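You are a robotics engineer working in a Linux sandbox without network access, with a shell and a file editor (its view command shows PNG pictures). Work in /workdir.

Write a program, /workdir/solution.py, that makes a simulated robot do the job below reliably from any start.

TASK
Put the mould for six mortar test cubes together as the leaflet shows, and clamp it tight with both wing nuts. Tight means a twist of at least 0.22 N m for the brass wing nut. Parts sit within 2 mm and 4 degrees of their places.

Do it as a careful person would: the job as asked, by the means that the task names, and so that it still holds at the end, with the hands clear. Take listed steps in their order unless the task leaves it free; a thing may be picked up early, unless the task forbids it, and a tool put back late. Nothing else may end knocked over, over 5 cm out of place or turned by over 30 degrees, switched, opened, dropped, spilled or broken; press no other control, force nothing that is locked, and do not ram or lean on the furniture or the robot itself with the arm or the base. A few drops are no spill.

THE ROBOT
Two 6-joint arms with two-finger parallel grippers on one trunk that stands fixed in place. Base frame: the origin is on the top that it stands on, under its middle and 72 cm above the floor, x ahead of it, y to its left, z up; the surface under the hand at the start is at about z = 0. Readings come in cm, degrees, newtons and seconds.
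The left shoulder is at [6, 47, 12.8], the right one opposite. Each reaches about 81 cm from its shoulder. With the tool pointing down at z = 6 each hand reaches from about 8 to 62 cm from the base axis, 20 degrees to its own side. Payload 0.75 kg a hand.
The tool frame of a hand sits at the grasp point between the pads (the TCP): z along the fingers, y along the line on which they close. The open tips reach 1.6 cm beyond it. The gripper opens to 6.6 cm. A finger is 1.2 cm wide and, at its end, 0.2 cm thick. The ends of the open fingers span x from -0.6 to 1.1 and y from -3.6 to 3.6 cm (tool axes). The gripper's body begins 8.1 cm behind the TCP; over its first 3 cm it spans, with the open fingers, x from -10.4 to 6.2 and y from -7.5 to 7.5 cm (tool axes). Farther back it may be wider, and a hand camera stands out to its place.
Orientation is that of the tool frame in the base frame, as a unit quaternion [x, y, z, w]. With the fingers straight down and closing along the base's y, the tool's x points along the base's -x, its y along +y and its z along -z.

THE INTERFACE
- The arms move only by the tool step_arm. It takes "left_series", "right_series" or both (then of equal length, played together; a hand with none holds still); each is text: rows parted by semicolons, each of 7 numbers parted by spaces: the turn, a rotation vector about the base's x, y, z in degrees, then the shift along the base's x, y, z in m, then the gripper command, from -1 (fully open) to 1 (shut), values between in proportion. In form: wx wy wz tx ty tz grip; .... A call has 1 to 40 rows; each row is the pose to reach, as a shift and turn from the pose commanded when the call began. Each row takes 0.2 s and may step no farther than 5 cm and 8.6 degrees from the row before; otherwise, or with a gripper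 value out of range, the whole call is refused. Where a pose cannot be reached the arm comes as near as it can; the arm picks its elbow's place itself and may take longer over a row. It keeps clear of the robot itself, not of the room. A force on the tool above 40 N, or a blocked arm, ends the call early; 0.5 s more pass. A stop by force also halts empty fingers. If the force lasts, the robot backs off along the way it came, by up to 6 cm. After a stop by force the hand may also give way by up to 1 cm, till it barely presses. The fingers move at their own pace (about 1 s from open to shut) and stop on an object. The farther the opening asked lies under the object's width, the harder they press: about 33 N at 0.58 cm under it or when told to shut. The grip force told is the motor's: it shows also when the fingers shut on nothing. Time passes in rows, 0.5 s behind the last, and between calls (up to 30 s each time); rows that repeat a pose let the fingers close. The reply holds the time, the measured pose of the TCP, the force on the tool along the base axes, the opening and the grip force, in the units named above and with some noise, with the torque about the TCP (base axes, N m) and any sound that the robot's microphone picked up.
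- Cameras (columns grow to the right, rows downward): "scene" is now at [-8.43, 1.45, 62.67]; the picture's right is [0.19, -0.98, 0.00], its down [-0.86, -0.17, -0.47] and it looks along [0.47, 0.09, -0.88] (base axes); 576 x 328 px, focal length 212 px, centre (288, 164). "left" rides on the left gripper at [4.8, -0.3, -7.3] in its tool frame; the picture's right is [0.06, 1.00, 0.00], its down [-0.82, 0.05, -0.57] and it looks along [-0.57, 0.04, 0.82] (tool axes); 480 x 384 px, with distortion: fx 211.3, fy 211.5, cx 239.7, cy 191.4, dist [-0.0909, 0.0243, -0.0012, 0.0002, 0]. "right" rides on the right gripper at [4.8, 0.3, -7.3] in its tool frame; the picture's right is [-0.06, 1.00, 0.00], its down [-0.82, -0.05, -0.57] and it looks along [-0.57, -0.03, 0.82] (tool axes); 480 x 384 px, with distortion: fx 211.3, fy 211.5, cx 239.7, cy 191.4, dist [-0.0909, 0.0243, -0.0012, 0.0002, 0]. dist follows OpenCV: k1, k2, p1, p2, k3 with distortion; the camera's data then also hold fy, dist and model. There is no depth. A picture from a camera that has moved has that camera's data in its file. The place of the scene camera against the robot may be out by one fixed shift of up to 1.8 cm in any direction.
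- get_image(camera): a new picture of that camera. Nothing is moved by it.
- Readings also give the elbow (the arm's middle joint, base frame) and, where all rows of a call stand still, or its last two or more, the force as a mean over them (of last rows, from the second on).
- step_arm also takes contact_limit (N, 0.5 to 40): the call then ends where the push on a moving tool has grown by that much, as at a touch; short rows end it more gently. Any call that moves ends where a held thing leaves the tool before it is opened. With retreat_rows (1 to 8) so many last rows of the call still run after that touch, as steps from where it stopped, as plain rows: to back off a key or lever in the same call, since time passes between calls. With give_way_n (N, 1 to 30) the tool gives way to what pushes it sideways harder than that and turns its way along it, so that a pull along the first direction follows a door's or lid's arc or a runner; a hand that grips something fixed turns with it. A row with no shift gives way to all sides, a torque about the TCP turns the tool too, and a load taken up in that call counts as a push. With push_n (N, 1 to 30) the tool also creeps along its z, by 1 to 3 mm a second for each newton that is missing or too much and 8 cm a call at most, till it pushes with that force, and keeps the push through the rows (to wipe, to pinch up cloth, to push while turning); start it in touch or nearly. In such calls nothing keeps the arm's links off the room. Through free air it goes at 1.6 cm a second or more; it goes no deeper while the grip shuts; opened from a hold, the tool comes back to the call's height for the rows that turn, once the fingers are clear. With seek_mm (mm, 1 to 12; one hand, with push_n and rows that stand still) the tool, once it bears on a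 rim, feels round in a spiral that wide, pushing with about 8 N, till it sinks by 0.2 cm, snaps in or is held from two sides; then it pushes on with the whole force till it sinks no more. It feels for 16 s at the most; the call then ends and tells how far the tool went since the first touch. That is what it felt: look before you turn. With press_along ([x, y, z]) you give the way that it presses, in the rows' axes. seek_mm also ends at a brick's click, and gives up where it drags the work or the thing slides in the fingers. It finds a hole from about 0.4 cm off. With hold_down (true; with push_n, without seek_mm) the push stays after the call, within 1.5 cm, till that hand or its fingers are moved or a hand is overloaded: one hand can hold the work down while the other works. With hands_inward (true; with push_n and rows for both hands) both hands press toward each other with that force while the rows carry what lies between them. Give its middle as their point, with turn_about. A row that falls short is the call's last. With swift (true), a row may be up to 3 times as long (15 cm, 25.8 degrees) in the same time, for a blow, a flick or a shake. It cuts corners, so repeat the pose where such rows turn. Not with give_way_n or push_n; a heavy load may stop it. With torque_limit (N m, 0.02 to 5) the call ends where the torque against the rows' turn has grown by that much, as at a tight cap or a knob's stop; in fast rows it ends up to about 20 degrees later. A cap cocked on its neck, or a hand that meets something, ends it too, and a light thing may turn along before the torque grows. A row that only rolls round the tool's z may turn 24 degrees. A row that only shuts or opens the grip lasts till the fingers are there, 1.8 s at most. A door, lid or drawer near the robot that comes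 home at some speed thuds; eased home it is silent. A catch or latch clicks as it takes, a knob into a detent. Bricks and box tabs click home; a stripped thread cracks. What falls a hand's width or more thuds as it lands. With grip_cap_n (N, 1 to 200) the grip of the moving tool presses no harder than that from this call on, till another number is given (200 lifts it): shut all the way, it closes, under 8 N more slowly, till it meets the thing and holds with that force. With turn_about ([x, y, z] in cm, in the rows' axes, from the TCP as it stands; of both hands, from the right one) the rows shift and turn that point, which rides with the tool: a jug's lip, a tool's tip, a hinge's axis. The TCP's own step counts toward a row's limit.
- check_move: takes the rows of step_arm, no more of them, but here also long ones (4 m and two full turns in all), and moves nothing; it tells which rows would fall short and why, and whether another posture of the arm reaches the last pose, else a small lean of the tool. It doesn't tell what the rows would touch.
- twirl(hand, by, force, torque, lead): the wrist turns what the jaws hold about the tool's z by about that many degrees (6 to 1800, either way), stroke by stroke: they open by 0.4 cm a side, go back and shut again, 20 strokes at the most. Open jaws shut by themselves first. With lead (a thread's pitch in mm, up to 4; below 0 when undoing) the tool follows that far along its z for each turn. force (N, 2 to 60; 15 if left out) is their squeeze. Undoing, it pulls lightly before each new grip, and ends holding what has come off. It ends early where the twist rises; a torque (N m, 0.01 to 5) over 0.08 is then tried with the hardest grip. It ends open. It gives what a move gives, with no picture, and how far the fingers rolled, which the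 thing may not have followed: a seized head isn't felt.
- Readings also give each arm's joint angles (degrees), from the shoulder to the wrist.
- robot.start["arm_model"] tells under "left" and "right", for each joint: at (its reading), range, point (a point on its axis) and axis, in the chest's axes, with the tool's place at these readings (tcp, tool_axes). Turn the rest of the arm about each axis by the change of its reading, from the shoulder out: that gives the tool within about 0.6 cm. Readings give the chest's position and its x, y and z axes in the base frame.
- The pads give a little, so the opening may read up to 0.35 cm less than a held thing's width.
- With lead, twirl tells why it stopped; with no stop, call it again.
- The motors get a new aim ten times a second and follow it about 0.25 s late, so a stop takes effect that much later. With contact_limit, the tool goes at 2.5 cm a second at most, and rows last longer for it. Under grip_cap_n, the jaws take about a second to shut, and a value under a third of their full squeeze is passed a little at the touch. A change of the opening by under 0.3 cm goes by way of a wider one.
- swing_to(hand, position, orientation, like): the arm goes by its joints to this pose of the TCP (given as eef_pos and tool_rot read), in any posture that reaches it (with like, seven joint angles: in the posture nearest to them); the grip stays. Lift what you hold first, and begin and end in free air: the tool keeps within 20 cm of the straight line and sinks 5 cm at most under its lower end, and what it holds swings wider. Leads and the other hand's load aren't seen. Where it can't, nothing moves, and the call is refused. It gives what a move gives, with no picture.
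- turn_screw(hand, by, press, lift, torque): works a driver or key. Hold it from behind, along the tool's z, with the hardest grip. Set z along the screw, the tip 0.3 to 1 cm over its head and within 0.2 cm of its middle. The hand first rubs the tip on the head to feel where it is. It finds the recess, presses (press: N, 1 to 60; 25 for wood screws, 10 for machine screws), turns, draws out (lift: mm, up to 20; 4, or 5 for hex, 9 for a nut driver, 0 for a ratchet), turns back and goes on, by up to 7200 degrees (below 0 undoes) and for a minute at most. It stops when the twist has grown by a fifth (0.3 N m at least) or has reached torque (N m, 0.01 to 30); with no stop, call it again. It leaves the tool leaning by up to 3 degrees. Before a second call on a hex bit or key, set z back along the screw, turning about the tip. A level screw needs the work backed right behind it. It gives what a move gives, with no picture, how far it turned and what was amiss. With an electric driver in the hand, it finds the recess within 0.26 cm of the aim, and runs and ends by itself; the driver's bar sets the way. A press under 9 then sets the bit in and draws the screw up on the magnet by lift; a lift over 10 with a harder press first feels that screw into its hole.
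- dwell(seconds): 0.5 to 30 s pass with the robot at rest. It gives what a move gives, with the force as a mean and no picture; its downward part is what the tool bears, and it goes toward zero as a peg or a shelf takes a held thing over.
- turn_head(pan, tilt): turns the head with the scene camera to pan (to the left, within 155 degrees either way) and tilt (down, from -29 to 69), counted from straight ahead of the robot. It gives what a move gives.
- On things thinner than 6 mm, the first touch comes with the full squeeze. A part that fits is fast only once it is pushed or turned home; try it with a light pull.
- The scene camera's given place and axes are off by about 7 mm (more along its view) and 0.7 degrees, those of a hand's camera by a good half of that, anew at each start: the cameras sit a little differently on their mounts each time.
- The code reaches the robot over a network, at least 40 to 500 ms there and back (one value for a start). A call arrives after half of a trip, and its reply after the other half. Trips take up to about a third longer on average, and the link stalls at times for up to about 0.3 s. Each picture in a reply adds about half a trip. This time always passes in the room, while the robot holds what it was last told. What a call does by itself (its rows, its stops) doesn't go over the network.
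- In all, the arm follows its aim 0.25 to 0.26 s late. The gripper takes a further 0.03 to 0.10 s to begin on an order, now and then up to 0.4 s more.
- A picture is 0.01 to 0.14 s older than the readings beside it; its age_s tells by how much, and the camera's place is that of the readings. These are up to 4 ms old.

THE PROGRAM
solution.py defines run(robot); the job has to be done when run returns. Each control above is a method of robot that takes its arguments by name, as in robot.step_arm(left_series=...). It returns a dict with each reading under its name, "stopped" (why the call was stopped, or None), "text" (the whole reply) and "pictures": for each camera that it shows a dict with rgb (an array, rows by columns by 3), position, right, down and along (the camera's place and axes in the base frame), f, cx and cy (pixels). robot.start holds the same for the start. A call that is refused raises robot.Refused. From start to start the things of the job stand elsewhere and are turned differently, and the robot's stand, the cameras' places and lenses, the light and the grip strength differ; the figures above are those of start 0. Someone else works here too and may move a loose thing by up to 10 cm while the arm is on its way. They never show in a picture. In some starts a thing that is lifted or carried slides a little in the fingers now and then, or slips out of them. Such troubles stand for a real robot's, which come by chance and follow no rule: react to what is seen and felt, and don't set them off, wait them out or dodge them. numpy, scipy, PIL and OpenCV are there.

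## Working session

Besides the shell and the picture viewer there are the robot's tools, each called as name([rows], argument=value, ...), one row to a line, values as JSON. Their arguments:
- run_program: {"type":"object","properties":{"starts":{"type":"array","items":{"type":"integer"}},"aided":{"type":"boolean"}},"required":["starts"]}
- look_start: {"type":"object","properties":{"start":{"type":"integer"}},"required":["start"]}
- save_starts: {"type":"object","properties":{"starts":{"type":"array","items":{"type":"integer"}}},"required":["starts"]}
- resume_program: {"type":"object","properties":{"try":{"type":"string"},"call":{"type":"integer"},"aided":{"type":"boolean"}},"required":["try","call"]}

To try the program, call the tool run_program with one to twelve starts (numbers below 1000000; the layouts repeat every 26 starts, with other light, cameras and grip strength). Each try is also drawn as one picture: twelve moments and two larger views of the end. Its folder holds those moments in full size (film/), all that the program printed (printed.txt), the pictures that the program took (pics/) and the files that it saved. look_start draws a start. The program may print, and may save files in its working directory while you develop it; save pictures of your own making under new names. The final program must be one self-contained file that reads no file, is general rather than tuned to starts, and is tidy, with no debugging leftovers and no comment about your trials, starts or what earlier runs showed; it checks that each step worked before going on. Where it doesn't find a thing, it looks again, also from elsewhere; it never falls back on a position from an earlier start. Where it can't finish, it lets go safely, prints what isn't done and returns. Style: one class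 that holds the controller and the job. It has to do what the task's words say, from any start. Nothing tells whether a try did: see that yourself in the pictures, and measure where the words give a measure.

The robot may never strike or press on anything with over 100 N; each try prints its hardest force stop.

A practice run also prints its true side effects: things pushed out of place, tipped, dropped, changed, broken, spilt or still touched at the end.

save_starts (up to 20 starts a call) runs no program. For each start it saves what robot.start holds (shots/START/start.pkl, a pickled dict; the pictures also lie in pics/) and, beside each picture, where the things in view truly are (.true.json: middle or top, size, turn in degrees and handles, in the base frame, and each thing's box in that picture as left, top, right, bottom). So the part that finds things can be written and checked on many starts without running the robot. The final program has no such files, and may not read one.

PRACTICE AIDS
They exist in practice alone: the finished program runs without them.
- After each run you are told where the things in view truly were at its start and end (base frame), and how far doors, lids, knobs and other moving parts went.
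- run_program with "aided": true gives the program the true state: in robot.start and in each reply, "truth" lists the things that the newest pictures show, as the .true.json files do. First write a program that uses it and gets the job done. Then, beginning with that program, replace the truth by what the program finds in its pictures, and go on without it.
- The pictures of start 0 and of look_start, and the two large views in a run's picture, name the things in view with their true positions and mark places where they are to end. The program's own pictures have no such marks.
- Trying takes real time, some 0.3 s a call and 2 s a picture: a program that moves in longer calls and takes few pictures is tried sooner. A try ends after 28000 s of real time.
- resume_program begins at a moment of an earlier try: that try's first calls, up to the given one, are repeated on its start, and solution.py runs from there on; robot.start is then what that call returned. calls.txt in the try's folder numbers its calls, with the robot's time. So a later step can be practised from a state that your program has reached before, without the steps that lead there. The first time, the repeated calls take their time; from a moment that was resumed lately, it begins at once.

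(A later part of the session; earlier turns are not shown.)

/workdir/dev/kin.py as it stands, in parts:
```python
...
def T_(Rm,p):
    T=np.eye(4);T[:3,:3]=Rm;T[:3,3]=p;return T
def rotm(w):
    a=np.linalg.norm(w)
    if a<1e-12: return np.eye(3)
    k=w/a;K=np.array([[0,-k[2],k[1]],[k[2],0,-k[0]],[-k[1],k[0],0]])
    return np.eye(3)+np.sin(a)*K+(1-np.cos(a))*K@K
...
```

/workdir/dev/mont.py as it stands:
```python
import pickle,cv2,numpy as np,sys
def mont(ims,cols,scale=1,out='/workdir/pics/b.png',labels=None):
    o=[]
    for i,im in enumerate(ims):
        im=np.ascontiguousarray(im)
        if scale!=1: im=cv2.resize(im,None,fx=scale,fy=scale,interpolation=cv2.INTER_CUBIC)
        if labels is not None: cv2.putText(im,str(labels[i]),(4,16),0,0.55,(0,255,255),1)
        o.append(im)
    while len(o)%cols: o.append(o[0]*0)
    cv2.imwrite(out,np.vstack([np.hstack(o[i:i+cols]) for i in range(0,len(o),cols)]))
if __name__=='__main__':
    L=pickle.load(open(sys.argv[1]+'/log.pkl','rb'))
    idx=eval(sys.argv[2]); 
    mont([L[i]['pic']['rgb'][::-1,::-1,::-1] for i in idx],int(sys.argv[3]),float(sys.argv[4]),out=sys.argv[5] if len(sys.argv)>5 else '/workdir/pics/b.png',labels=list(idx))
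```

View /workdir/pics/a.png

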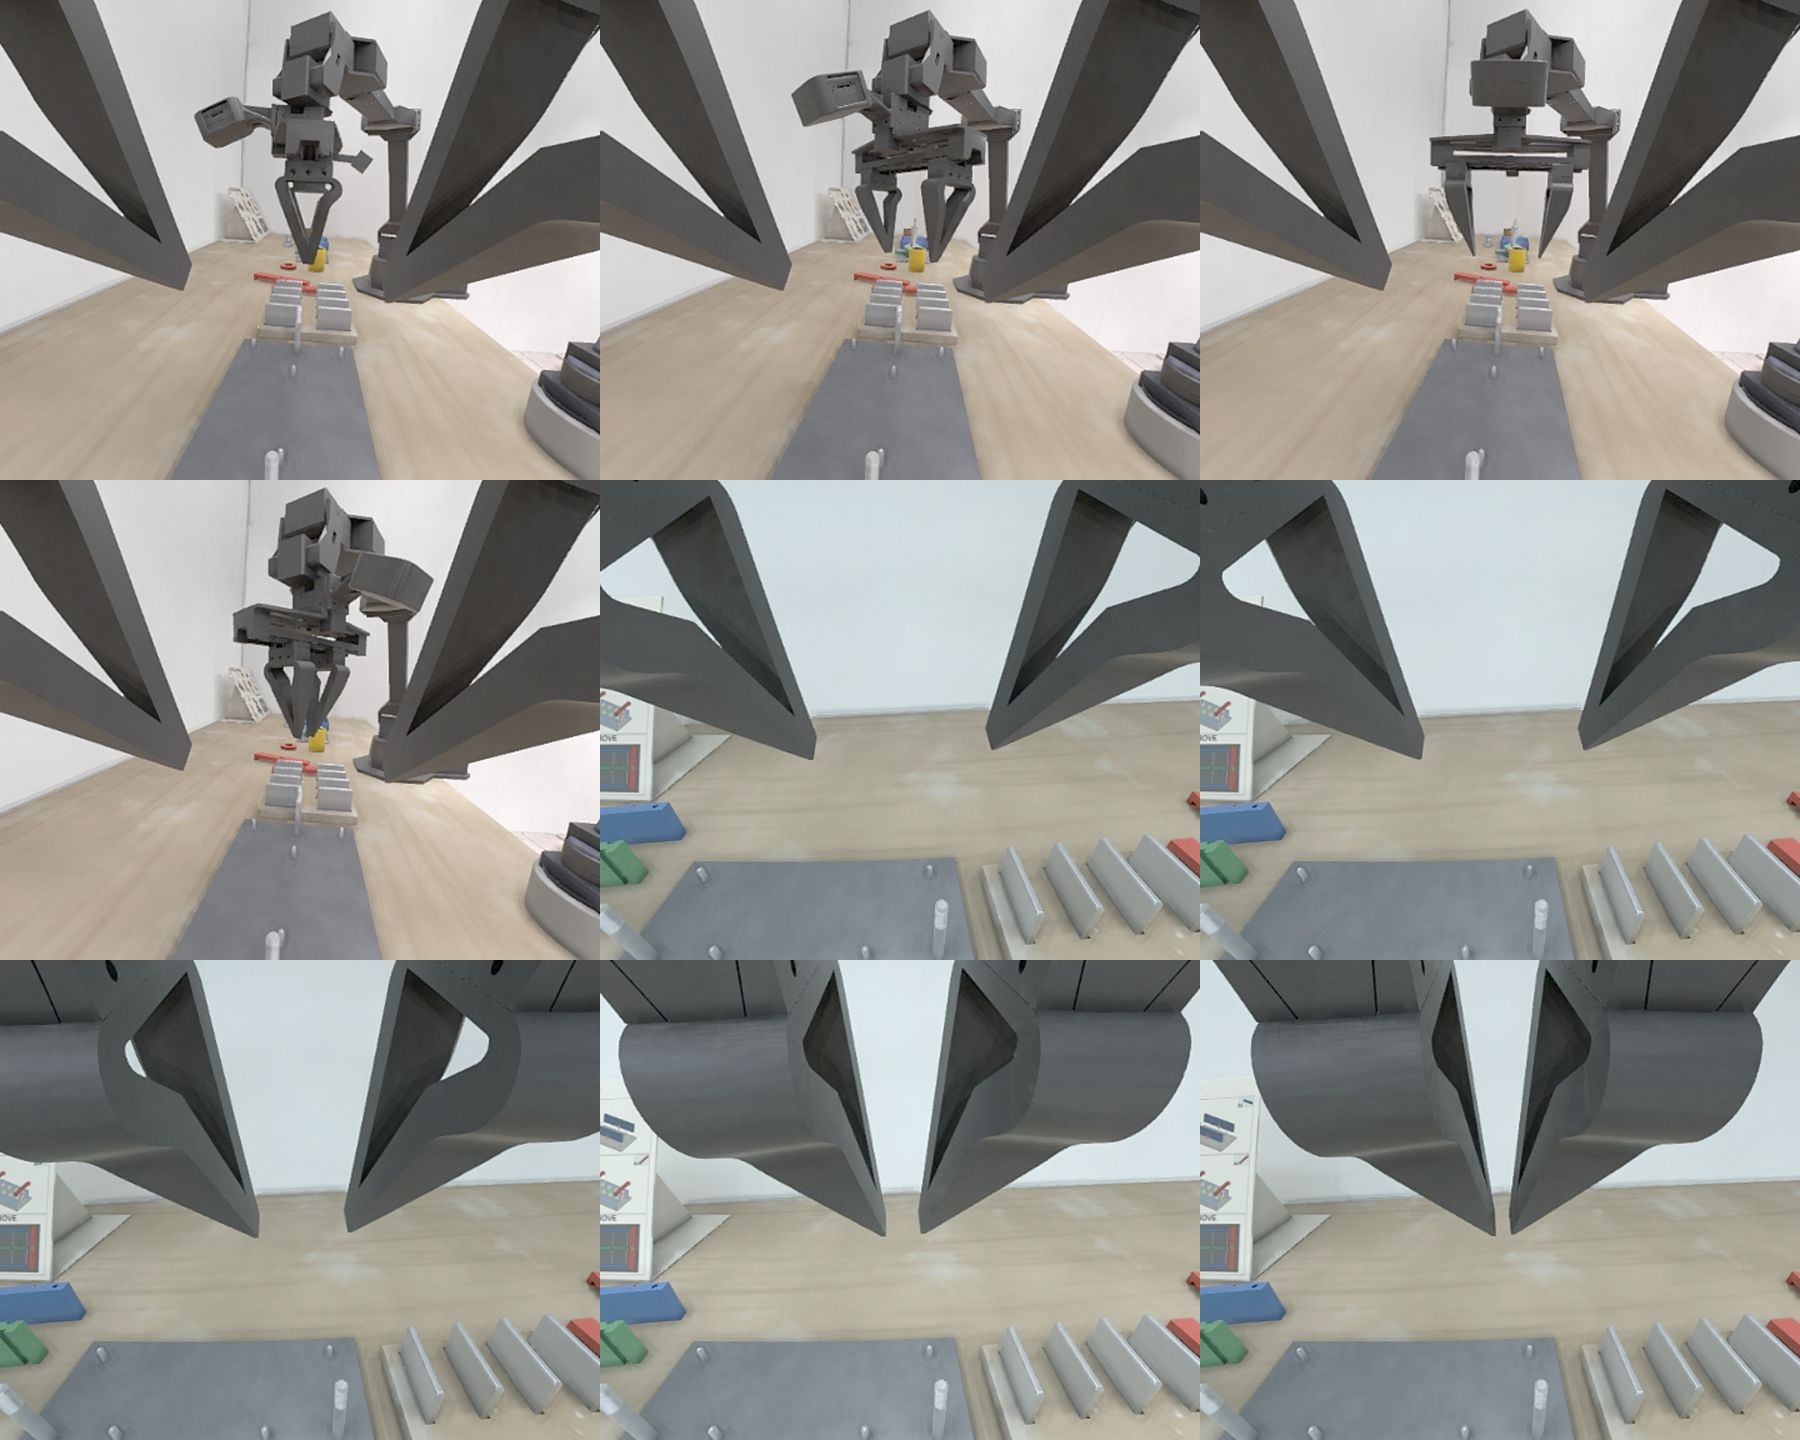

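```bash
cd /workdir
cat > dev/geo.py <<'EOF'
"""dev-only: parametrised shapes + generic edge fitter, for measuring geometry"""
import numpy as np, cv2
from scipy.spatial import ConvexHull, cKDTree
from scipy.spatial.transform import Rotation as R
from types import SimpleNamespace as NS
from kin import *
def unit(v): v=np.asarray(v,float); return v/np.maximum(np.linalg.norm(v,axis=-1,keepdims=True),1e-9)
def inv(T): return T_(T[:3,:3].T,-T[:3,:3].T@T[:3,3])
def expm(x): return T_(rotm(x[3:]),x[:3])
def logm(T): return np.r_[T[:3,3],R.from_matrix(T[:3,:3]).as_rotvec()]
def flat(x,y,z=0,yaw=0): return T_(rotm(np.array([0,0,np.radians(yaw)])),[x,y,z])
def ap(T,P): return P@T[:3,:3].T+T[:3,3]
Z=np.array([0,0,1.])
class Shape:
    def __init__(s): s.rows=[]; s.solids=[]; s.tags=[]
    def edge(s,a,b,n1,n2,tag,kind=0,rad=(0,0),n=None):
        a,b=np.array(a,float),np.array(b,float); L=np.linalg.norm(b-a)
        n=n or max(1,int(round(L/0.2-0.3))); s.tags.append(tag)
        for t in (np.arange(n)+1)/(n+1):
            s.rows.append(np.r_[a+(b-a)*t,(b-a)/L,n1,n2,rad[0]+(rad[1]-rad[0])*t,kind,len(s.tags)-1,L/n])
    def solid(s,V): s.solids.append(np.unique(ConvexHull(V).equations.round(6),axis=0))
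    def box(s,lo,hi): s.solid([[x,y,z] for x in(lo[0],hi[0]) for y in(lo[1],hi[1]) for z in(lo[2],hi[2])])
    def prism(s,poly,z0,z1,tags,M=np.eye(3),ns=None):
        p=np.c_[np.array(poly,float),np.zeros(len(poly))]; d=unit(np.roll(p,-1,0)-p); nn=np.cross(d,Z)
        for i in range(len(p)):
            j=(i+1)%len(p); n=ns[i] if ns else None
            s.edge(M@(p[i]+z1*Z),M@(p[j]+z1*Z),M@Z,M@nn[i],tags[i]+'_top',n=n)
            s.edge(M@(p[i]+z0*Z),M@(p[j]+z0*Z),-M@Z,M@nn[i],tags[i]+'_bot',n=n)
            if np.cross(d[i],d[j])[2]>0: s.edge(M@(p[j]+z0*Z),M@(p[j]+z1*Z),M@nn[i],M@nn[j],tags[i]+'_v',n=ns and ns[-1])
    def ring(s,c,r,tag,hole=False,up=1,n=16):
        for a in np.arange(n)*2*np.pi/n:
            u=np.array([np.cos(a),np.sin(a),0]);t=np.cross(Z,u)*np.pi*r/n
            s.edge(c+r*u-t,c+r*u+t,up*Z,-u if hole else u,tag,kind=1 if hole else 0,n=1)
    def rod(s,c,z0,z1,r0,r1,tag,n,kind=2):
        for g in(1,-1): s.edge([*c,z0],[*c,z1],Z,Z,tag,kind=kind,rad=(g*r0,g*r1),n=n)
    def done(s): s.A=np.array(s.rows); return s
G=dict(pt=0.8,pw=8.2,pl=13.5,sy=10.8,sr=0.4,sh=8.1,mp=5.6,ox=6.2,oy=10.8,pr=0.25,ph=1.6,tip=2.1,
       g1=2.8,g2=8.4,gw=0.36,gd=0.3,hr=0.3,mh=5.6,oh=10.8,ww=0.6,wh=5.,
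       yl=7.6,yw=1.2,yh=1.8,yb=0.8,lip=6.9,yr=0.5, qw=2.75,qt=0.3,qh=5.,qc=0.12,
       nr0=0.8,nr1=0.7,nh=1.0,nhole=0.4,wt=0.18,w1=1.3,w2=1.75,w3=2.0,wz=2.3,wz3=1.8,wz4=1.3,wz0=0.4)
def plate(g):
    s=Shape(); s.prism([(-g['pw'],-g['pl']),(g['pw'],-g['pl']),(g['pw'],g['pl']),(-g['pw'],g['pl'])],0,g['pt'],['pend','pside']*2); s.box((-8.2,-13.5,0),(8.2,13.5,g['pt']))
    for k in(1,-1):
        c=(0,k*g['sy']); s.rod(c,1.8,7.8,g['sr'],g['sr'],'stud',20); s.box((-.3,c[1]-.3,0),(.3,c[1]+.3,8))
        s.ring(np.array([*c,g['sh']]),0.28,'studtop',n=8)
        for c in((0,k*g['mp']),(g['ox'],k*g['oy']),(-g['ox'],k*g['oy'])): s.rod(c,1.0,g['ph'],g['pr'],g['pr'],'pin',3)
    return s.done()
def wall(g,half,both):
    w=g['ww']; side=[(w,-half)];tg=[]
    for y in(-g['g2'],-g['g1'],g['g1'],g['g2']): side+=[(w,y-g['gw']),(w-g['gd'],y-g['gw']),(w-g['gd'],y+g['gw']),(w,y+g['gw'])]; tg+=['wside','gside','gfloor','gside']
    side+=[(w,half)]; tg+=['wside','wend']
    ns=[int(abs(np.subtract(side[i+1],side[i])).sum()/0.2+0.2) or 1 for i in range(17)]
    ns=[1 if t=='gside' else 2 if t=='gfloor' else 4 if t=='wend' else (20 if i in(4,8,12) else 12 if half>10 else 2) for i,t in enumerate(tg)]
    poly=side+([(-x,-y) for x,y in side] if both else [(-w,half),(-w,-half)]); tg=tg+(tg if both else ['wside','wend']); ns=ns+(ns if both else [100,4])+[20]
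    s=Shape(); s.prism(poly,0,g['wh'],tg,ns=ns)
    s.box((-w+g['gd']*both,-half,0),(w-g['gd'],half,g['wh']))
    for i in range(0,17,4): s.box((-w,side[i][1],0),(w,side[i+1][1],g['wh']))
    for k in(1,-1): s.ring(np.array([0,k*g['mh' if both else 'oh'],g['wh']]),g['hr'],'whole',hole=True,n=10)
    return s.done()
def yoke(g):
    s=Shape(); L,l,b,h=g['yl'],g['lip'],g['yb'],g['yh']
    M=np.array([[1,0,0],[0,0,-1],[0,1,0.]])
    s.prism([(-L,0),(-l,0),(-l,b),(l,b),(l,0),(L,0),(L,h),(-L,h)],-g['yw'],g['yw'],['ylip','ylipin','yunder','ylipin','ylip','yend','ytop','yend'],M,ns=[2,2,60,2,2,7,70,7,10])
    s.box((-L,-g['yw'],b),(L,g['yw'],h)); s.box((l,-g['yw'],0),(L,g['yw'],h)); s.box((-L,-g['yw'],0),(-l,g['yw'],h))
    s.ring(h*Z,g['yr'],'yhole',hole=True); return s.done()
def partition(g):
    s=Shape(); w,t,h,c=g['qw'],g['qt'],g['qh'],g['qc']
    for sx in(1,-1):
        for sy in(1,-1):
            X=np.array([sx,0,0.]);Y=np.array([0,sy,0.]);Zs=Z*sx
            s.edge([sx*w,sy*(t-c),c],[sx*w,sy*(t-c),h-c],X,unit(X+Y),'qv1',n=20); s.edge([sx*(w-c),sy*t,c],[sx*(w-c),sy*t,h-c],Y,unit(X+Y),'qv2',n=20)
            z=h/2+sx*h/2
            s.edge([-w+c,sy*(t-c),z],[w-c,sy*(t-c),z],Zs,unit(Zs+Y),'qh1',n=22); s.edge([-w+c,sy*t,z-sx*c],[w-c,sy*t,z-sx*c],Y,unit(Zs+Y),'qh2',n=22)
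            Xs=np.array([sy,0,0.])
            s.edge([sy*(w-c),-t+c,z],[sy*(w-c),t-c,z],Zs,unit(Zs+Xs),'qe1',n=1); s.edge([sy*w,-t+c,z-sx*c],[sy*w,t-c,z-sx*c],Xs,unit(Zs+Xs),'qe2',n=1)
    s.solid([[a*(w-c*(k!=0)),b*(t-c*(k!=1)),h/2+d*(h/2-c*(k!=2))] for a in(1,-1) for b in(1,-1) for d in(1,-1) for k in range(3)])
    return s.done()
def nut(g):
    s=Shape(); s.ring(g['nh']*Z,g['nr1'],'nrim'); s.ring(0*Z,g['nr0'],'nfoot',up=-1); s.ring(g['nh']*Z,g['nhole'],'nhole',hole=True,n=12); s.rod((0,0),0,g['nh'],g['nr0'],g['nr1'],'nhub',4,kind=0)
    s.solid([[r*np.cos(a),r*np.sin(a),z] for a in np.arange(12)*np.pi/6 for r,z in((g['nr0'],0),(g['nr1'],g['nh']))])
    poly=[(0.65,g['wz0']),(g['w3'],g['wz4']),(g['w3'],g['wz3']),(g['w2'],g['wz']),(g['w1'],g['wz']),(0.6,g['nh'])]
    for k in(1,-1):
        M=np.array([[k,0,0],[0,0,-k],[0,1,0.]]); s.prism(poly,-g['wt'],g['wt'],['wunder','wout','wcorner','wtop','win','wroot'],M,ns=[6,2,2,2,6,1,1])
        s.solid([M@[x,y,z] for x,y in poly for z in(g['wt'],-g['wt'])])
    return s.done()
def shapes(g): return dict(plate=plate(g),outer=wall(g,12,False),middle=wall(g,9.5,True),yoke=yoke(g),part=partition(g),nut=nut(g))
def project(pic,X):
    z=np.maximum(X[...,2],0.3); x=X[...,0]/z;y=X[...,1]/z
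    k1,k2,p1,p2,_=pic.get('dist',np.zeros(5)); r=x*x+y*y; d=1+k1*r+k2*r*r
    return np.stack([pic['f']*(x*d+2*p1*x*y+p2*(r+2*x*x))+pic['cx'],pic.get('fy',pic['f'])*(y*d+p1*(r+2*y*y)+2*p2*x*y)+pic['cy']],-1)
def camT(pic): return T_(R.from_matrix(np.array([pic['right'],pic['down'],pic['along']]).T).as_matrix(),pic['position'])
def points(A,eye):
    return A[:,:3]+A[:,12:13]*unit(np.cross(A[:,3:6],eye-A[:,:3]))
def hidden(planes,eye,P):
    a=planes[:,:3]@eye+planes[:,3]+0.015; b=P@planes[:,:3].T+planes[:,3]+0.015
    with np.errstate(all='ignore'): t=a/(a-b)
    tin=np.where(a>0,np.where(b<0,t,2),0).max(1); tout=np.where((a<=0)&(b>0),t,1).min(1)
    return tin<tout
def fingermask(rgb):
    g=cv2.GaussianBlur(rgb,(0,0),1).astype(float); mx=g.max(2); m=((mx<62)&(mx-g.min(2)<14)).astype(np.uint8); m[175:]|=0; m[:135]=0
    m=cv2.morphologyEx(m,cv2.MORPH_OPEN,np.ones((5,5),np.uint8)); n,lab=cv2.connectedComponents(m)
    ks=set(lab[-1].tolist()+lab[200:,0].tolist()+lab[200:,-1].tolist())-{0}
    return cv2.dilate(np.isin(lab,list(ks)).astype(np.uint8),np.ones((11,11),np.uint8))
def samples(pic,C,bodies,S,mask=None,gap=4):
    out=[]; h,w=pic['rgb'].shape[:2]
    for bi,(kind,T) in enumerate(bodies):
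        A=S[kind].A; B=inv(C)@T; eye=inv(B)[:3,3]; P=points(A,eye); v=unit(eye-P)
        f1=(A[:,6:9]*v).sum(1);f2=(A[:,9:12]*v).sum(1); rod=A[:,12]!=0
        X=ap(B,P); uv=project(pic,X); tg=(project(pic,ap(B,P+A[:,3:6]*.01))-uv)*100; sp=np.linalg.norm(tg,axis=1)*A[:,15]
        ok=(rod|(np.maximum(f1,f2)>0.05))&(X[:,2]>2)&(uv[:,0]>4)&(uv[:,0]<w-5)&(uv[:,1]>4)&(uv[:,1]<h-5)&((np.arange(len(A))*0.618)%1<sp/gap)
        i=np.flatnonzero(ok)
        if mask is not None: i=i[mask[uv[i,1].astype(int),uv[i,0].astype(int)]==0]
        for k2,T2 in bodies:
            M=inv(T2)@T; Q=ap(M,P[i]); e=ap(M,eye); hid=np.zeros(len(i),bool)
            for pl in S[k2].solids: hid|=hidden(pl,e,Q)
            i=i[~hid]
        n=unit(tg[i][:,::-1]*[1,-1]); sil=rod[i]|(np.minimum(f1,f2)[i]<0)
        o=np.where(rod[i,None],P[i]-A[i,:3],np.where(sil[:,None]&(A[i,13:14]!=1),A[i,6:9]+A[i,9:12],A[i,9:12]))
        n*=np.sign(((project(pic,ap(B,P[i]+.01*o))-uv[i])*n).sum(1)+1e-12)[:,None]
        out.append(np.c_[np.full(len(i),bi),i,uv[i],n,X[i],sil,A[i,13],A[i,14]])
    O=np.vstack(out)
    if len(O)>1:
        pr=cKDTree(O[:,2:4]).query_pairs(5,output_type='ndarray'); a,b=O[pr[:,0]],O[pr[:,1]]
        cl=((a[:,11]!=b[:,11])|(a[:,0]!=b[:,0]))&(abs((a[:,4:6]*b[:,4:6]).sum(1))>0.95)&(abs(((a[:,2:4]-b[:,2:4])*a[:,4:6]).sum(1))<2.8)&(abs(((a[:,2:4]-b[:,2:4])*a[:,4:6]).sum(1))>0.25)
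        crowded=np.zeros(len(O),bool); crowded[pr[cl].ravel()]=True; O=np.c_[O,crowded]
        O=O[~crowded|(O[:,9]>0)]
    return O
def profile(pic,O,Rg):
    if 'F' not in pic: pic['F']=cv2.GaussianBlur(pic['rgb'].astype(np.float32),(0,0),0.6)
    t=np.arange(-Rg-1,Rg+1.01,0.5); tg=O[:,4:6][:,::-1]*[1,-1]; I=0
    for k in(-1,0,1):
        p=(O[:,None,2:4]+k*tg[:,None]+t[None,:,None]*O[:,None,4:6]).astype(np.float32)
        I=I+cv2.remap(pic['F'],p[...,0],p[...,1],cv2.INTER_CUBIC,borderMode=cv2.BORDER_REPLICATE)/3
    d=I[:,2:]-I[:,:-2]; m=I[:,1:-1].mean(2,keepdims=True)+25; dl=d.mean(2,keepdims=True)
    g=np.sqrt((dl[...,0]**2+6*((d-dl)**2).mean(2)))
    pk=(g[:,1:-1]>g[:,:-2])&(g[:,1:-1]>=g[:,2:]); den=g[:,:-2]-2*g[:,1:-1]+g[:,2:]
    pos=t[2:-2]+0.25*(g[:,:-2]-g[:,2:])/np.minimum(den,-1e-6)*pk
    rel=(g/m[...,0])[:,1:-1]; sc=pk*rel**2/(rel**2+0.07**2)
    sc=sc*np.where((O[:,10:11]>0)&(dl[:,1:-1,0]>0),0.05,1)
    return pos,sc
def jac(pic,O):
    X=O[:,6:9]; g=np.stack([((project(pic,X+e*1e-3)-O[:,2:4])*O[:,4:6]).sum(1)*1e3 for e in np.eye(3)],1)
    return g
def fitcam(pic,C,bodies,S,sig=(0.7,np.radians(2.5)),mask=None,rng=np.random.default_rng(0),coarse=True):
    C0=C.copy(); Lam=np.diag(np.repeat(1/np.array(sig)**2,3))
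    for Rg in ((25,12,5,3) if coarse else (5,3)):
        O=samples(pic,C,bodies,S,mask)
        if len(O)<10: return C,O,None,None,None
        g=jac(pic,O); J=-np.c_[g,np.cross(O[:,6:9],g)]; pos,sc=profile(pic,O,Rg); x0=logm(inv(C0)@C); x=np.zeros(6)
        if Rg>6:
            mu=np.zeros(6);cov=np.linalg.inv(Lam+(J.T@J)/len(J)*6/(Rg*.7)**2)
            for bl in(4,3,2.5,2,1.5,1.2):
                Sb=np.minimum(cv2.GaussianBlur(sc.astype(np.float32),(8*int(bl*2)+1,1),bl*2)*bl*5,1); Sb=np.log(Sb+.3)
                xs=rng.multivariate_normal(mu,cov,1500); k=np.clip(np.rint((xs@J.T+Rg)*2).astype(int),0,Sb.shape[1]-1)
                v=Sb[np.arange(len(J)),k].sum(1)*.2-.5*(((xs+x0)@Lam)*(xs+x0)).sum(1); top=xs[np.argsort(-v)[:60]]; mu=top[:20].mean(0); cov=np.cov(top.T)*1.3
            x=mu
        for s in(2,1.5,1,.8,.6,.6):
            r=pos-(J@x)[:,None]; w=sc*np.exp(-r*r/2/s/s); W=w.sum(1)+1e-9; e=(w*r).sum(1)/W; W=W/(W+.1)*np.where(O[:,12]>0,.3,1)
            H=(J.T*W)@J/.7**2+Lam; x=x+np.linalg.solve(H,(J.T*W)@e/.7**2-Lam@(x+x0))
        C=C@expm(x)
    return C,O,e,W,np.linalg.inv(H)
KIND={'mould base':'plate','outer mould wall':'outer','middle mould wall':'middle','mould yoke':'yoke','mould partition':'part','brass wing nut':'nut'}
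def truthbodies(tr):
    return [(KIND[t['name']],flat(*t['centre'][:2],t['foot_top_z'][0],t['yaw']+(0 if 'nut' in t['name'] else 90))) for t in tr if t['name'] in KIND]
def draw(pic,O,W=None,k=3,rot=True):
    im=cv2.resize(pic['rgb'][...,::-1],None,fx=k,fy=k,interpolation=cv2.INTER_CUBIC)
    for i,o in enumerate(O): cv2.circle(im,tuple(np.rint(((o[2:4]+.5)*k-.5)*8).astype(int)),9,(0,255,0) if W is None or W[i]>.25 else (255,0,255),-1,cv2.LINE_AA,3)
    return im[::-1,::-1] if rot else im
EOF
cat > dev/t1.py <<'EOF'
from geo import *
import pickle,time
from mont import mont
L=pickle.load(open('/workdir/runs/005_start21/log.pkl','rb'))
import json
tr=json.load(open('/workdir/shots/21/pics/000_scene.true.json'))['things']
B=truthbodies(tr); S=shapes(G); ims=[]
np.set_printoptions(precision=2,suppress=True,linewidth=200,floatmode='fixed')
for i,l in enumerate(L[:29]):
    pic=l['pic'];C0=camT(pic);t=time.time()
    C,O,e,W,P=fitcam(pic,C0,B,S,mask=fingermask(pic['rgb']))
    d=C@inv(C0)
    print(i,len(O),'%.2f %.2f'%(W.mean(),time.time()-t),C[:3,3]-C0[:3,3],np.degrees(logm(d)[3:]))
    if i in(0,10,15,19): ims.append(draw(pic,O,W,2))
mont(ims,2,1,'/workdir/pics/a.png')
EOF
cd dev; python3 t1.py
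```

```text
0 680 0.82 0.81 [ 0.57 -0.77 -0.91] [-0.03 -0.38  0.68]
1 593 0.79 0.66 [ 0.45 -0.53 -0.88] [-0.78 -0.41  0.34]
2 464 0.86 0.64 [ 0.42 -0.62 -0.91] [-0.48 -0.74  0.90]
3 521 0.83 0.59 [ 0.48 -0.54 -0.93] [-0.71 -0.54  0.38]
4 649 0.78 0.70 [ 0.55  0.51 -0.93] [-0.34  0.29  0.58]
5 331 0.82 0.58 [ 0.58  0.59 -0.94] [-0.19  0.31  0.72]
6 761 0.68 0.94 [-0.60 -0.62 -1.05] [-1.36 -0.33  0.45]
7 576 0.77 0.69 [ 0.42 -0.70 -0.78] [-0.66  0.03  0.62]
8 527 0.73 0.64 [ 0.42 -0.74 -0.82] [-0.63 -0.00  0.72]
9 581 0.72 0.55 [ 0.42 -0.74 -0.82] [-0.56  0.07  0.54]
10 427 0.68 0.60 [ 0.42 -0.77 -0.85] [-0.52  0.08  0.67]
11 513 0.71 0.67 [ 0.36 -0.67 -0.83] [-0.61  0.06  0.39]
12 438 0.68 0.64 [ 0.63 -0.69 -0.75] [-0.73  0.25  0.16]
13 244 0.74 0.43 [ 0.41 -0.53 -1.04] [-0.93 -0.61  0.21]
14 282 0.68 0.44 [ 0.56 -0.57 -0.80] [-1.19  0.04  0.21]
15 452 0.61 0.72 [-0.67 -0.57 -0.98] [-1.55  0.03  0.50]
16 461 0.62 0.64 [-0.74 -0.59 -0.95] [-1.50 -0.19  0.55]
17 552 0.76 0.65 [ 0.43 -0.68 -0.89] [-0.61 -0.49  0.34]
18 682 0.61 0.78 [-0.74  0.39  0.01] [ 2.52  0.57 -0.30]
19 693 0.59 0.76 [-0.85  0.25 -0.33] [ 2.20 -0.28 -0.47]
20 704 0.50 0.71 [-0.86  0.36 -0.11] [ 2.40  0.31 -0.61]
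21 810 0.56 0.77 [-0.45 -0.37 -0.36] [ 2.34  0.43 -0.42]
22 754 0.59 0.70 [-0.45 -0.40 -0.41] [ 2.40  0.67 -0.37]
23 487 0.62 0.70 [-0.81  0.21 -0.24] [ 2.28 -0.92 -0.53]
24 424 0.62 0.49 [-0.75  0.21 -0.27] [ 2.24 -0.87 -0.74]
25 683 0.60 0.88 [-0.32 -0.45 -0.37] [ 2.00 -0.20 -0.73]
26 596 0.53 0.71 [-0.89  0.33 -0.22] [ 2.15 -0.64 -0.44]
27 591 0.57 0.80 [-0.89  0.19 -0.10] [2.42 0.86 0.07]
28 382 0.69 0.67 [-0.40 -0.58 -0.28] [2.45 1.20 0.30]
```

View /workdir/pics/a.png

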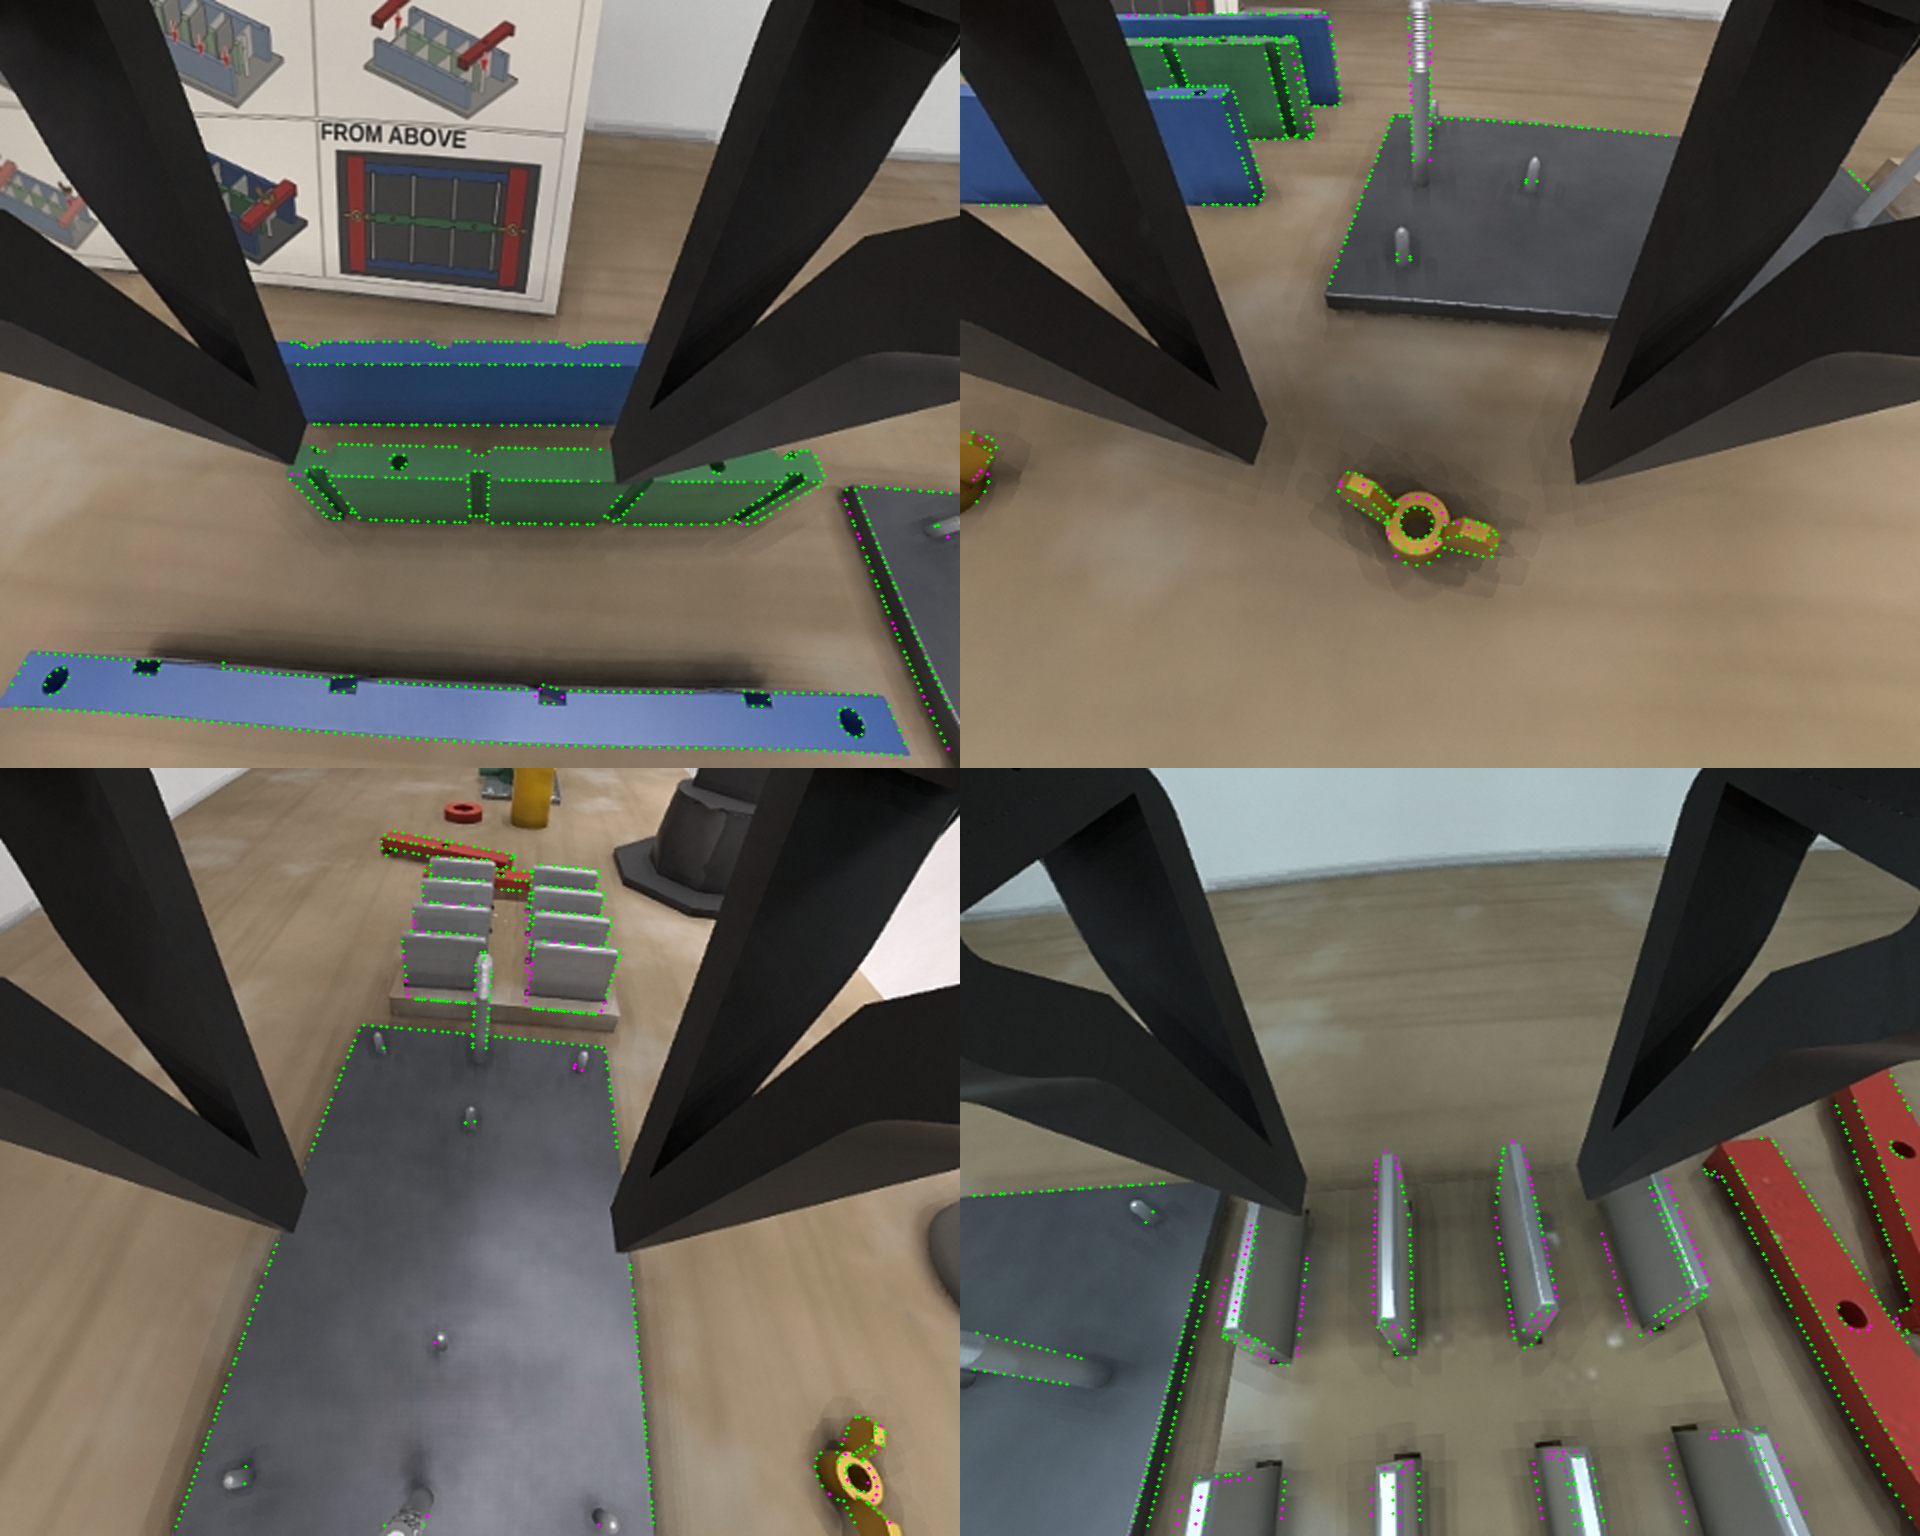

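```bash
cd /workdir/dev; cat >> geo.py <<'EOF'
G.update(rx=8.0,ry=8.3,rh=1.6)
def rack(g):
    s=Shape(); s.prism([(-g['rx'],-g['ry']),(g['rx'],-g['ry']),(g['rx'],g['ry']),(-g['rx'],g['ry'])],0,g['rh'],['rend','rside']*2,ns=[70]*4+[6]); s.box((-g['rx'],-g['ry'],0),(g['rx'],g['ry'],g['rh'])); return s.done()
_sh=shapes
def shapes(g): return dict(_sh(g),rack=rack(g))
_tb=truthbodies
def truthbodies(tr):
    B=_tb(tr); P=[T[:3,3] for k,T in B if k=='part']
    if len(P)==8 and abs(P[0][2]-.4)<.05: B.append(('rack',flat(*np.mean(P,0)[:2])))
    return B
def bundle(pics,Cs,B,g,free,iters=4,Rg=3,sig=(1.2,1,.8,.7)):
    B0=[T.copy() for k,T in B]; nb=len(B); nc=len(pics); g0=dict(g)
    for it in range(iters):
        S=shapes(g); dS=[shapes({**g,k:g[k]+1e-3}) for k in free]
        n=6*nc+6*nb+len(free); H=np.zeros((n,n)); b=np.zeros(n); stats={}
        for ci,(pic,C) in enumerate(zip(pics,Cs)):
            O=samples(pic,C,B,S,pic.get('mask'))
            gg=jac(pic,O); J=np.zeros((len(O),n)); J[:,6*ci:6*ci+6]=-np.c_[gg,np.cross(O[:,6:9],gg)]
            for bi,(k,T) in enumerate(B):
                m=O[:,0]==bi; M=inv(C)@T; gl=gg[m]@M[:3,:3]; Pl=ap(inv(M),O[m,6:9]); idx=O[m,1].astype(int); eye=inv(M)[:3,3]
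                J[m,6*nc+6*bi:6*nc+6*bi+6]=np.c_[gl,np.cross(Pl,gl)]
                for fi in range(len(free)):
                    if len(dS[fi][k].A)==len(S[k].A): J[m,6*nc+6*nb+fi]=((points(dS[fi][k].A[idx],eye)-Pl)*gl).sum(1)*1e3
            pos,sc=profile(pic,O,Rg); s=sig[min(it,len(sig)-1)]; w=sc*np.exp(-pos**2/2/s/s); W=w.sum(1)+1e-9; e=(w*pos).sum(1)/W; W=W/(W+.1)*np.where(O[:,12]>0,.2,1)
            H+=(J.T*W)@J/.25; b+=(J.T*W)@e/.25
            for o,ee,ww in zip(O,e,W): stats.setdefault(S[B[int(o[0])][0]].tags[int(o[11])]+('S' if o[9] else 'c'),[]).append((ee,ww))
        for ci in range(nc): H[6*ci:6*ci+6,6*ci:6*ci+6]+=np.diag([1]*3+[400]*3)
        for bi,(k,T) in enumerate(B):
            sg=np.array([.03,.03,.001,1e-5,1e-5,.005]) if k!='part' else np.array([.1,.1,.02,.03,.01,.02])
            if k=='rack': sg[:2]=.2
            i=6*nc+6*bi+np.arange(6); H[i,i]+=1/sg**2; b[i]-=logm(inv(B0[bi])@T)/sg**2
        i=6*nc+6*nb+np.arange(len(free)); H[i,i]+=1/.1**2
        x=np.linalg.solve(H,b)
        for ci in range(nc): Cs[ci]=Cs[ci]@expm(x[6*ci:6*ci+6])
        for bi in range(nb): B[bi]=(B[bi][0],B[bi][1]@expm(x[6*nc+6*bi:6*nc+6*bi+6]))
        for fi,k in enumerate(free): g[k]+=x[6*nc+6*nb+fi]
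    sd=np.sqrt(np.diag(np.linalg.inv(H)))[6*nc+6*nb:]
    print(' '.join('%s=%.3f(%.0f)'%(k,g[k],1000*s) for k,s in zip(free,sd)))
    print(' '.join('%s:%d/%.1f/%.2f'%(k,len(v),np.mean([a[1] for a in v]),np.average([a[0] for a in v],weights=[a[1] for a in v])) for k,v in sorted(stats.items()) if len(v)>40))
    return B0
EOF
cat > t2.py <<'EOF'
from geo import *
import pickle,time,json
from mont import mont
np.set_printoptions(precision=2,suppress=True,linewidth=200,floatmode='fixed')
L=pickle.load(open('/workdir/runs/005_start21/log.pkl','rb'))[:29]+[l for l in pickle.load(open('/workdir/runs/006_start21/log.pkl','rb')) if l['cam'] and l['tag']=='wander'][::2]
B=truthbodies(json.load(open('/workdir/shots/21/pics/000_scene.true.json'))['things']); S=shapes(G)
pics=[l['pic'] for l in L]; Cs=[]
for pic in pics:
    pic['mask']=fingermask(pic['rgb']); Cs.append(fitcam(pic,camT(pic),B,S,mask=pic['mask'])[0])
free=[k for k in G if k not in('pw','pl','tip','ph','wh','qh','qw','yl','wz0')]
B0=bundle(pics,Cs,B,G,free,iters=12,Rg=5,sig=(2.5,2,2,1.5,1.5,1.2,1,1,.8))
for (k,T),T0 in zip(B,B0):
    if k in('part','rack'): x=logm(inv(T0)@T); print(k,x[:3],np.degrees(x[3:]))
pickle.dump((pics,Cs,B,G),open('b21.pkl','wb'))
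EOF
time python3 t2.py
```

```text
pt=0.959(100) sy=10.850(3) sr=0.398(1) sh=8.117(6) mp=5.612(8) ox=6.226(5) oy=10.851(7) pr=0.237(3) g1=2.799(3) g2=8.419(3) gw=0.338(2) gd=0.296(3) hr=0.286(3) mh=5.613(7) oh=10.821(6) ww=0.594(1) yw=1.198(1) yh=1.786(6) yb=0.817(8) lip=6.898(12) yr=0.467(4) qt=0.178(1) qc=-0.000(1) nr0=0.777(5) nr1=0.799(3) nh=1.132(8) nhole=0.424(3) wt=0.200(2) w1=1.125(5) w2=1.713(7) w3=1.997(5) wz=2.266(8) wz3=2.037(13) wz4=1.251(13) rx=7.997(3) ry=7.983(4) rh=1.579(4)
gfloor_topS:194/0.5/0.13 gfloor_topc:55/0.9/-0.03 gside_botS:47/0.8/-0.09 gside_topS:109/0.8/-0.06 gside_topc:111/0.9/-0.11 gside_vS:514/0.6/0.05 gside_vc:117/0.9/-0.02 nfootS:120/0.6/0.01 nholeS:69/0.7/0.05 nholec:51/0.9/-0.03 nhubS:68/0.6/-0.08 nrimS:113/0.6/0.01 nrimc:51/0.9/0.01 pend_botS:298/0.7/-0.39 pend_topS:1067/0.9/0.08 pend_topc:389/0.9/0.08 pinS:248/0.6/-0.01 pside_botS:211/0.4/-0.64 pside_topS:1902/0.9/-0.04 pside_topc:160/0.9/0.14 qe1c:96/0.6/-0.43 qe2S:42/0.3/-1.14 qe2c:42/0.8/-0.21 qh1S:579/0.4/0.18 qh1c:1627/0.9/-0.05 qh2S:694/0.9/-0.03 qh2c:948/0.9/-0.06 qv1S:877/0.6/0.15 qv1c:330/0.7/0.08 qv2S:271/0.6/0.50 qv2c:726/0.8/0.05 rend_botS:554/0.8/0.03 rend_topS:147/0.7/0.03 rend_topc:553/0.9/0.00 rside_topS:426/0.7/-0.01 rside_topc:68/0.9/-0.01 studS:989/0.7/-0.02 studtopS:98/0.8/-0.18 studtopc:85/0.7/-0.32 wend_botS:100/0.8/0.07 wend_topS:95/0.8/0.14 wend_topc:79/0.9/0.13 wend_vS:590/0.8/0.03 wholeS:132/0.6/0.10 wholec:104/0.9/-0.01 win_botS:77/0.8/-0.03 win_topS:49/0.6/-0.08 wout_botS:42/0.5/-0.10 wside_botS:1377/0.9/-0.05 wside_topS:1619/0.8/0.04 wside_topc:1558/0.9/0.06 wside_vS:273/0.8/0.11 wside_vc:497/0.8/0.02 wunder_botS:87/0.7/0.23 wunder_topS:72/0.6/0.09 yend_vS:96/0.8/-0.08 yholeS:56/0.7/0.01 ytop_botS:185/0.9/0.02 ytop_botc:205/0.9/-0.02 ytop_topS:451/0.8/0.04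 ytop_topc:69/0.9/0.02 ytop_vc:45/0.9/0.10 yunder_botS:282/0.7/-0.04 yunder_topS:59/0.9/-0.04
part [ 0.04  0.04 -0.03] [ 1.75 -0.36 -0.02]
part [ 0.02 -0.25 -0.02] [-1.58 -0.01  0.21]
part [ 0.03 -0.06 -0.03] [ 0.45 -0.32  0.14]
part [ 0.03  0.05 -0.03] [ 1.59 -0.31  0.22]
part [ 0.09 -0.07 -0.01] [0.54 0.11 0.26]
part [ 0.08  0.01 -0.01] [ 1.18 -0.05 -0.21]
part [0.07 0.02 0.00] [1.45 0.19 0.00]
part [ 0.01 -0.28 -0.01] [-2.19  0.41  0.25]
rack [ 0.01 -0.11 -0.00] [-0.00 -0.00 -0.06]
real	2m31.261s
user	3m39.971s
sys	0m0.863s
```

```bash
cd /workdir/dev; sed -i "s/0,g\['pt'\],\['pend','pside'\]\*2)/0,g['pt'],['pend','pside']*2,ns=[80,130,80,130,3])/" geo.py
cat >> geo.py <<'EOF'
G.update(gw=0.34,hr=0.29,yr=0.47,nr0=0.8,nr1=0.8,nh=1.13,nhole=0.425,wt=0.2,w1=1.13,w2=1.71,wz=2.28,wz3=2.03,wz4=1.25,rx=8.0,ry=8.0,rh=1.6,pr=0.245,ph=1.8)
EOF
cat > t3.py <<'EOF'
from geo import *
import pickle,time,json
from mont import mont
np.set_printoptions(precision=2,suppress=True,linewidth=200,floatmode='fixed')
pics,Cs,B,_=pickle.load(open('b21.pkl','rb'))
B=[(k,T if k!='part' else T0@flat(0,-.11)) for (k,T),(_,T0) in zip(B,truthbodies(json.load(open('/workdir/shots/21/pics/000_scene.true.json'))['things']))]
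B0=bundle(pics,Cs,B,G,['pt','qc','sy','ox','oy','mp','g2','rh','nh'],iters=5,Rg=3,sig=(1,1,.8))
for (k,T),T0 in zip(B,B0):
    if k in('part','rack'): x=logm(inv(T0)@T); print(k,x[:3],np.degrees(x[3:]))
pickle.dump((pics,Cs,B,G),open('b21b.pkl','wb'))
ims=[]
P=[T for k,T in B if k=='plate'][0]
for i,c in((10,(-6.2,10.8)),(1,(0,5.6)),(13,(0,-5.6)),(19,(6.2,-10.8))):
    pic=pics[i];M=inv(Cs[i])@P; k=12
    uv=project(pic,ap(M,np.array([[*c,z] for z in(.8,1.3,1.8,2.3)]))); x,y=uv[1].astype(int)
    im=cv2.resize(pic['rgb'][y-18:y+18,x-18:x+18,::-1],None,fx=k,fy=k,interpolation=cv2.INTER_CUBIC)
    for p in uv: cv2.circle(im,tuple(np.rint((p-[x-18,y-18]+.5)*k-.5).astype(int)),3,(0,0,255),-1)
    ims.append(im[::-1,::-1])
mont(ims,4,1,'/workdir/pics/a.png')
EOF
time python3 t3.py | cut -c1-1500
```

```text
pt=0.942(3) qc=0.128(1) sy=10.848(3) ox=6.220(5) oy=10.853(6) mp=5.624(7) g2=8.419(3) rh=1.575(3) nh=1.125(6)
gfloor_topS:194/0.5/0.09 gfloor_topc:55/0.9/-0.05 gside_botS:48/0.8/-0.06 gside_topS:110/0.8/-0.03 gside_topc:109/0.9/-0.10 gside_vS:515/0.6/0.05 gside_vc:117/0.9/-0.05 nfootS:120/0.6/-0.14 nholeS:70/0.7/0.07 nholec:50/0.9/-0.02 nhubS:67/0.6/-0.20 nrimS:111/0.7/0.01 nrimc:55/0.9/-0.01 pend_botS:297/0.8/-0.37 pend_topS:1037/0.9/0.12 pend_topc:384/0.9/0.07 pinS:319/0.7/-0.08 pside_botS:201/0.4/-0.62 pside_topS:1933/0.9/-0.04 pside_topc:125/0.9/0.23 qe1c:42/0.9/-0.24 qe2S:46/0.3/-0.34 qh1S:536/0.4/0.17 qh1c:653/0.9/-0.08 qh2S:641/0.2/-0.50 qh2c:540/0.7/-0.04 qv1S:826/0.2/0.23 qv1c:115/0.5/0.17 qv2S:257/0.6/0.33 qv2c:193/0.4/0.53 rend_botS:554/0.8/0.04 rend_topS:147/0.7/-0.03 rend_topc:553/0.9/0.00 rside_topS:423/0.7/0.02 rside_topc:68/0.9/-0.08 studS:1012/0.7/-0.05 studtopS:105/0.8/-0.10 studtopc:82/0.7/-0.35 wend_botS:98/0.8/0.13 wend_topS:95/0.8/0.14 wend_topc:79/0.9/0.16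 wend_vS:585/0.8/-0.00 wholeS:136/0.6/0.19 wholec:107/0.9/0.03 win_botS:78/0.8/-0.06 win_topS:49/0.6/-0.07 wout_botS:42/0.5/-0.13 wside_botS:1375/0.9/-0.07 wside_topS:1614/0.8/-0.03 wside_topc:1565/0.9/0.03 wside_vS:271/0.8/0.09 wside_vc:500/0.8/0.05 wunder_botS:87/0.7/0.23 wunder_topS:73/0.6/0.12 yend_vS:95/0.8/-0.11 yholeS:56/0.7/0.03 ytop_botS:185/0.9/-0.01 ytop_botc:206/0.9/-0.12 ytop_topS:452/0.8/0.00 ytop_topc:69/0.9/-0.06 ytop_vc:45/0.9/0.07 yunder_botS:286/0.7/-0.15 yunder_topS:58/0.9/-0.13
part [-0.03  0.11 -0.02] [1.30 0.41 0.17]
part [-0.00 -0.02 -0.00] [-0.23  0.19  0.07]
part [ 0.03  0.02 -0.01] [ 0.10 -0.26  0.02]
part [ 0.03  0.09 -0.04] [ 0.97 -0.25  0.08]
part [ 0.05 -0.05 -0.01] [-0.52 -0.50  0.67]
part [0.06 0.08 0.00] [ 1.03 -0.44 -0.66]
part [-0.09  0.04 -0.02] [0.37 0.29 0.09]
part [-0.05  0.07 -0.02] [0.73 0.12 0.00]
rack [-0.00 -0.01 -0.00] [-0.00 -0.00  0.01]
real	0m34.656s
user	0m56.044s
sys	0m0.623s
```

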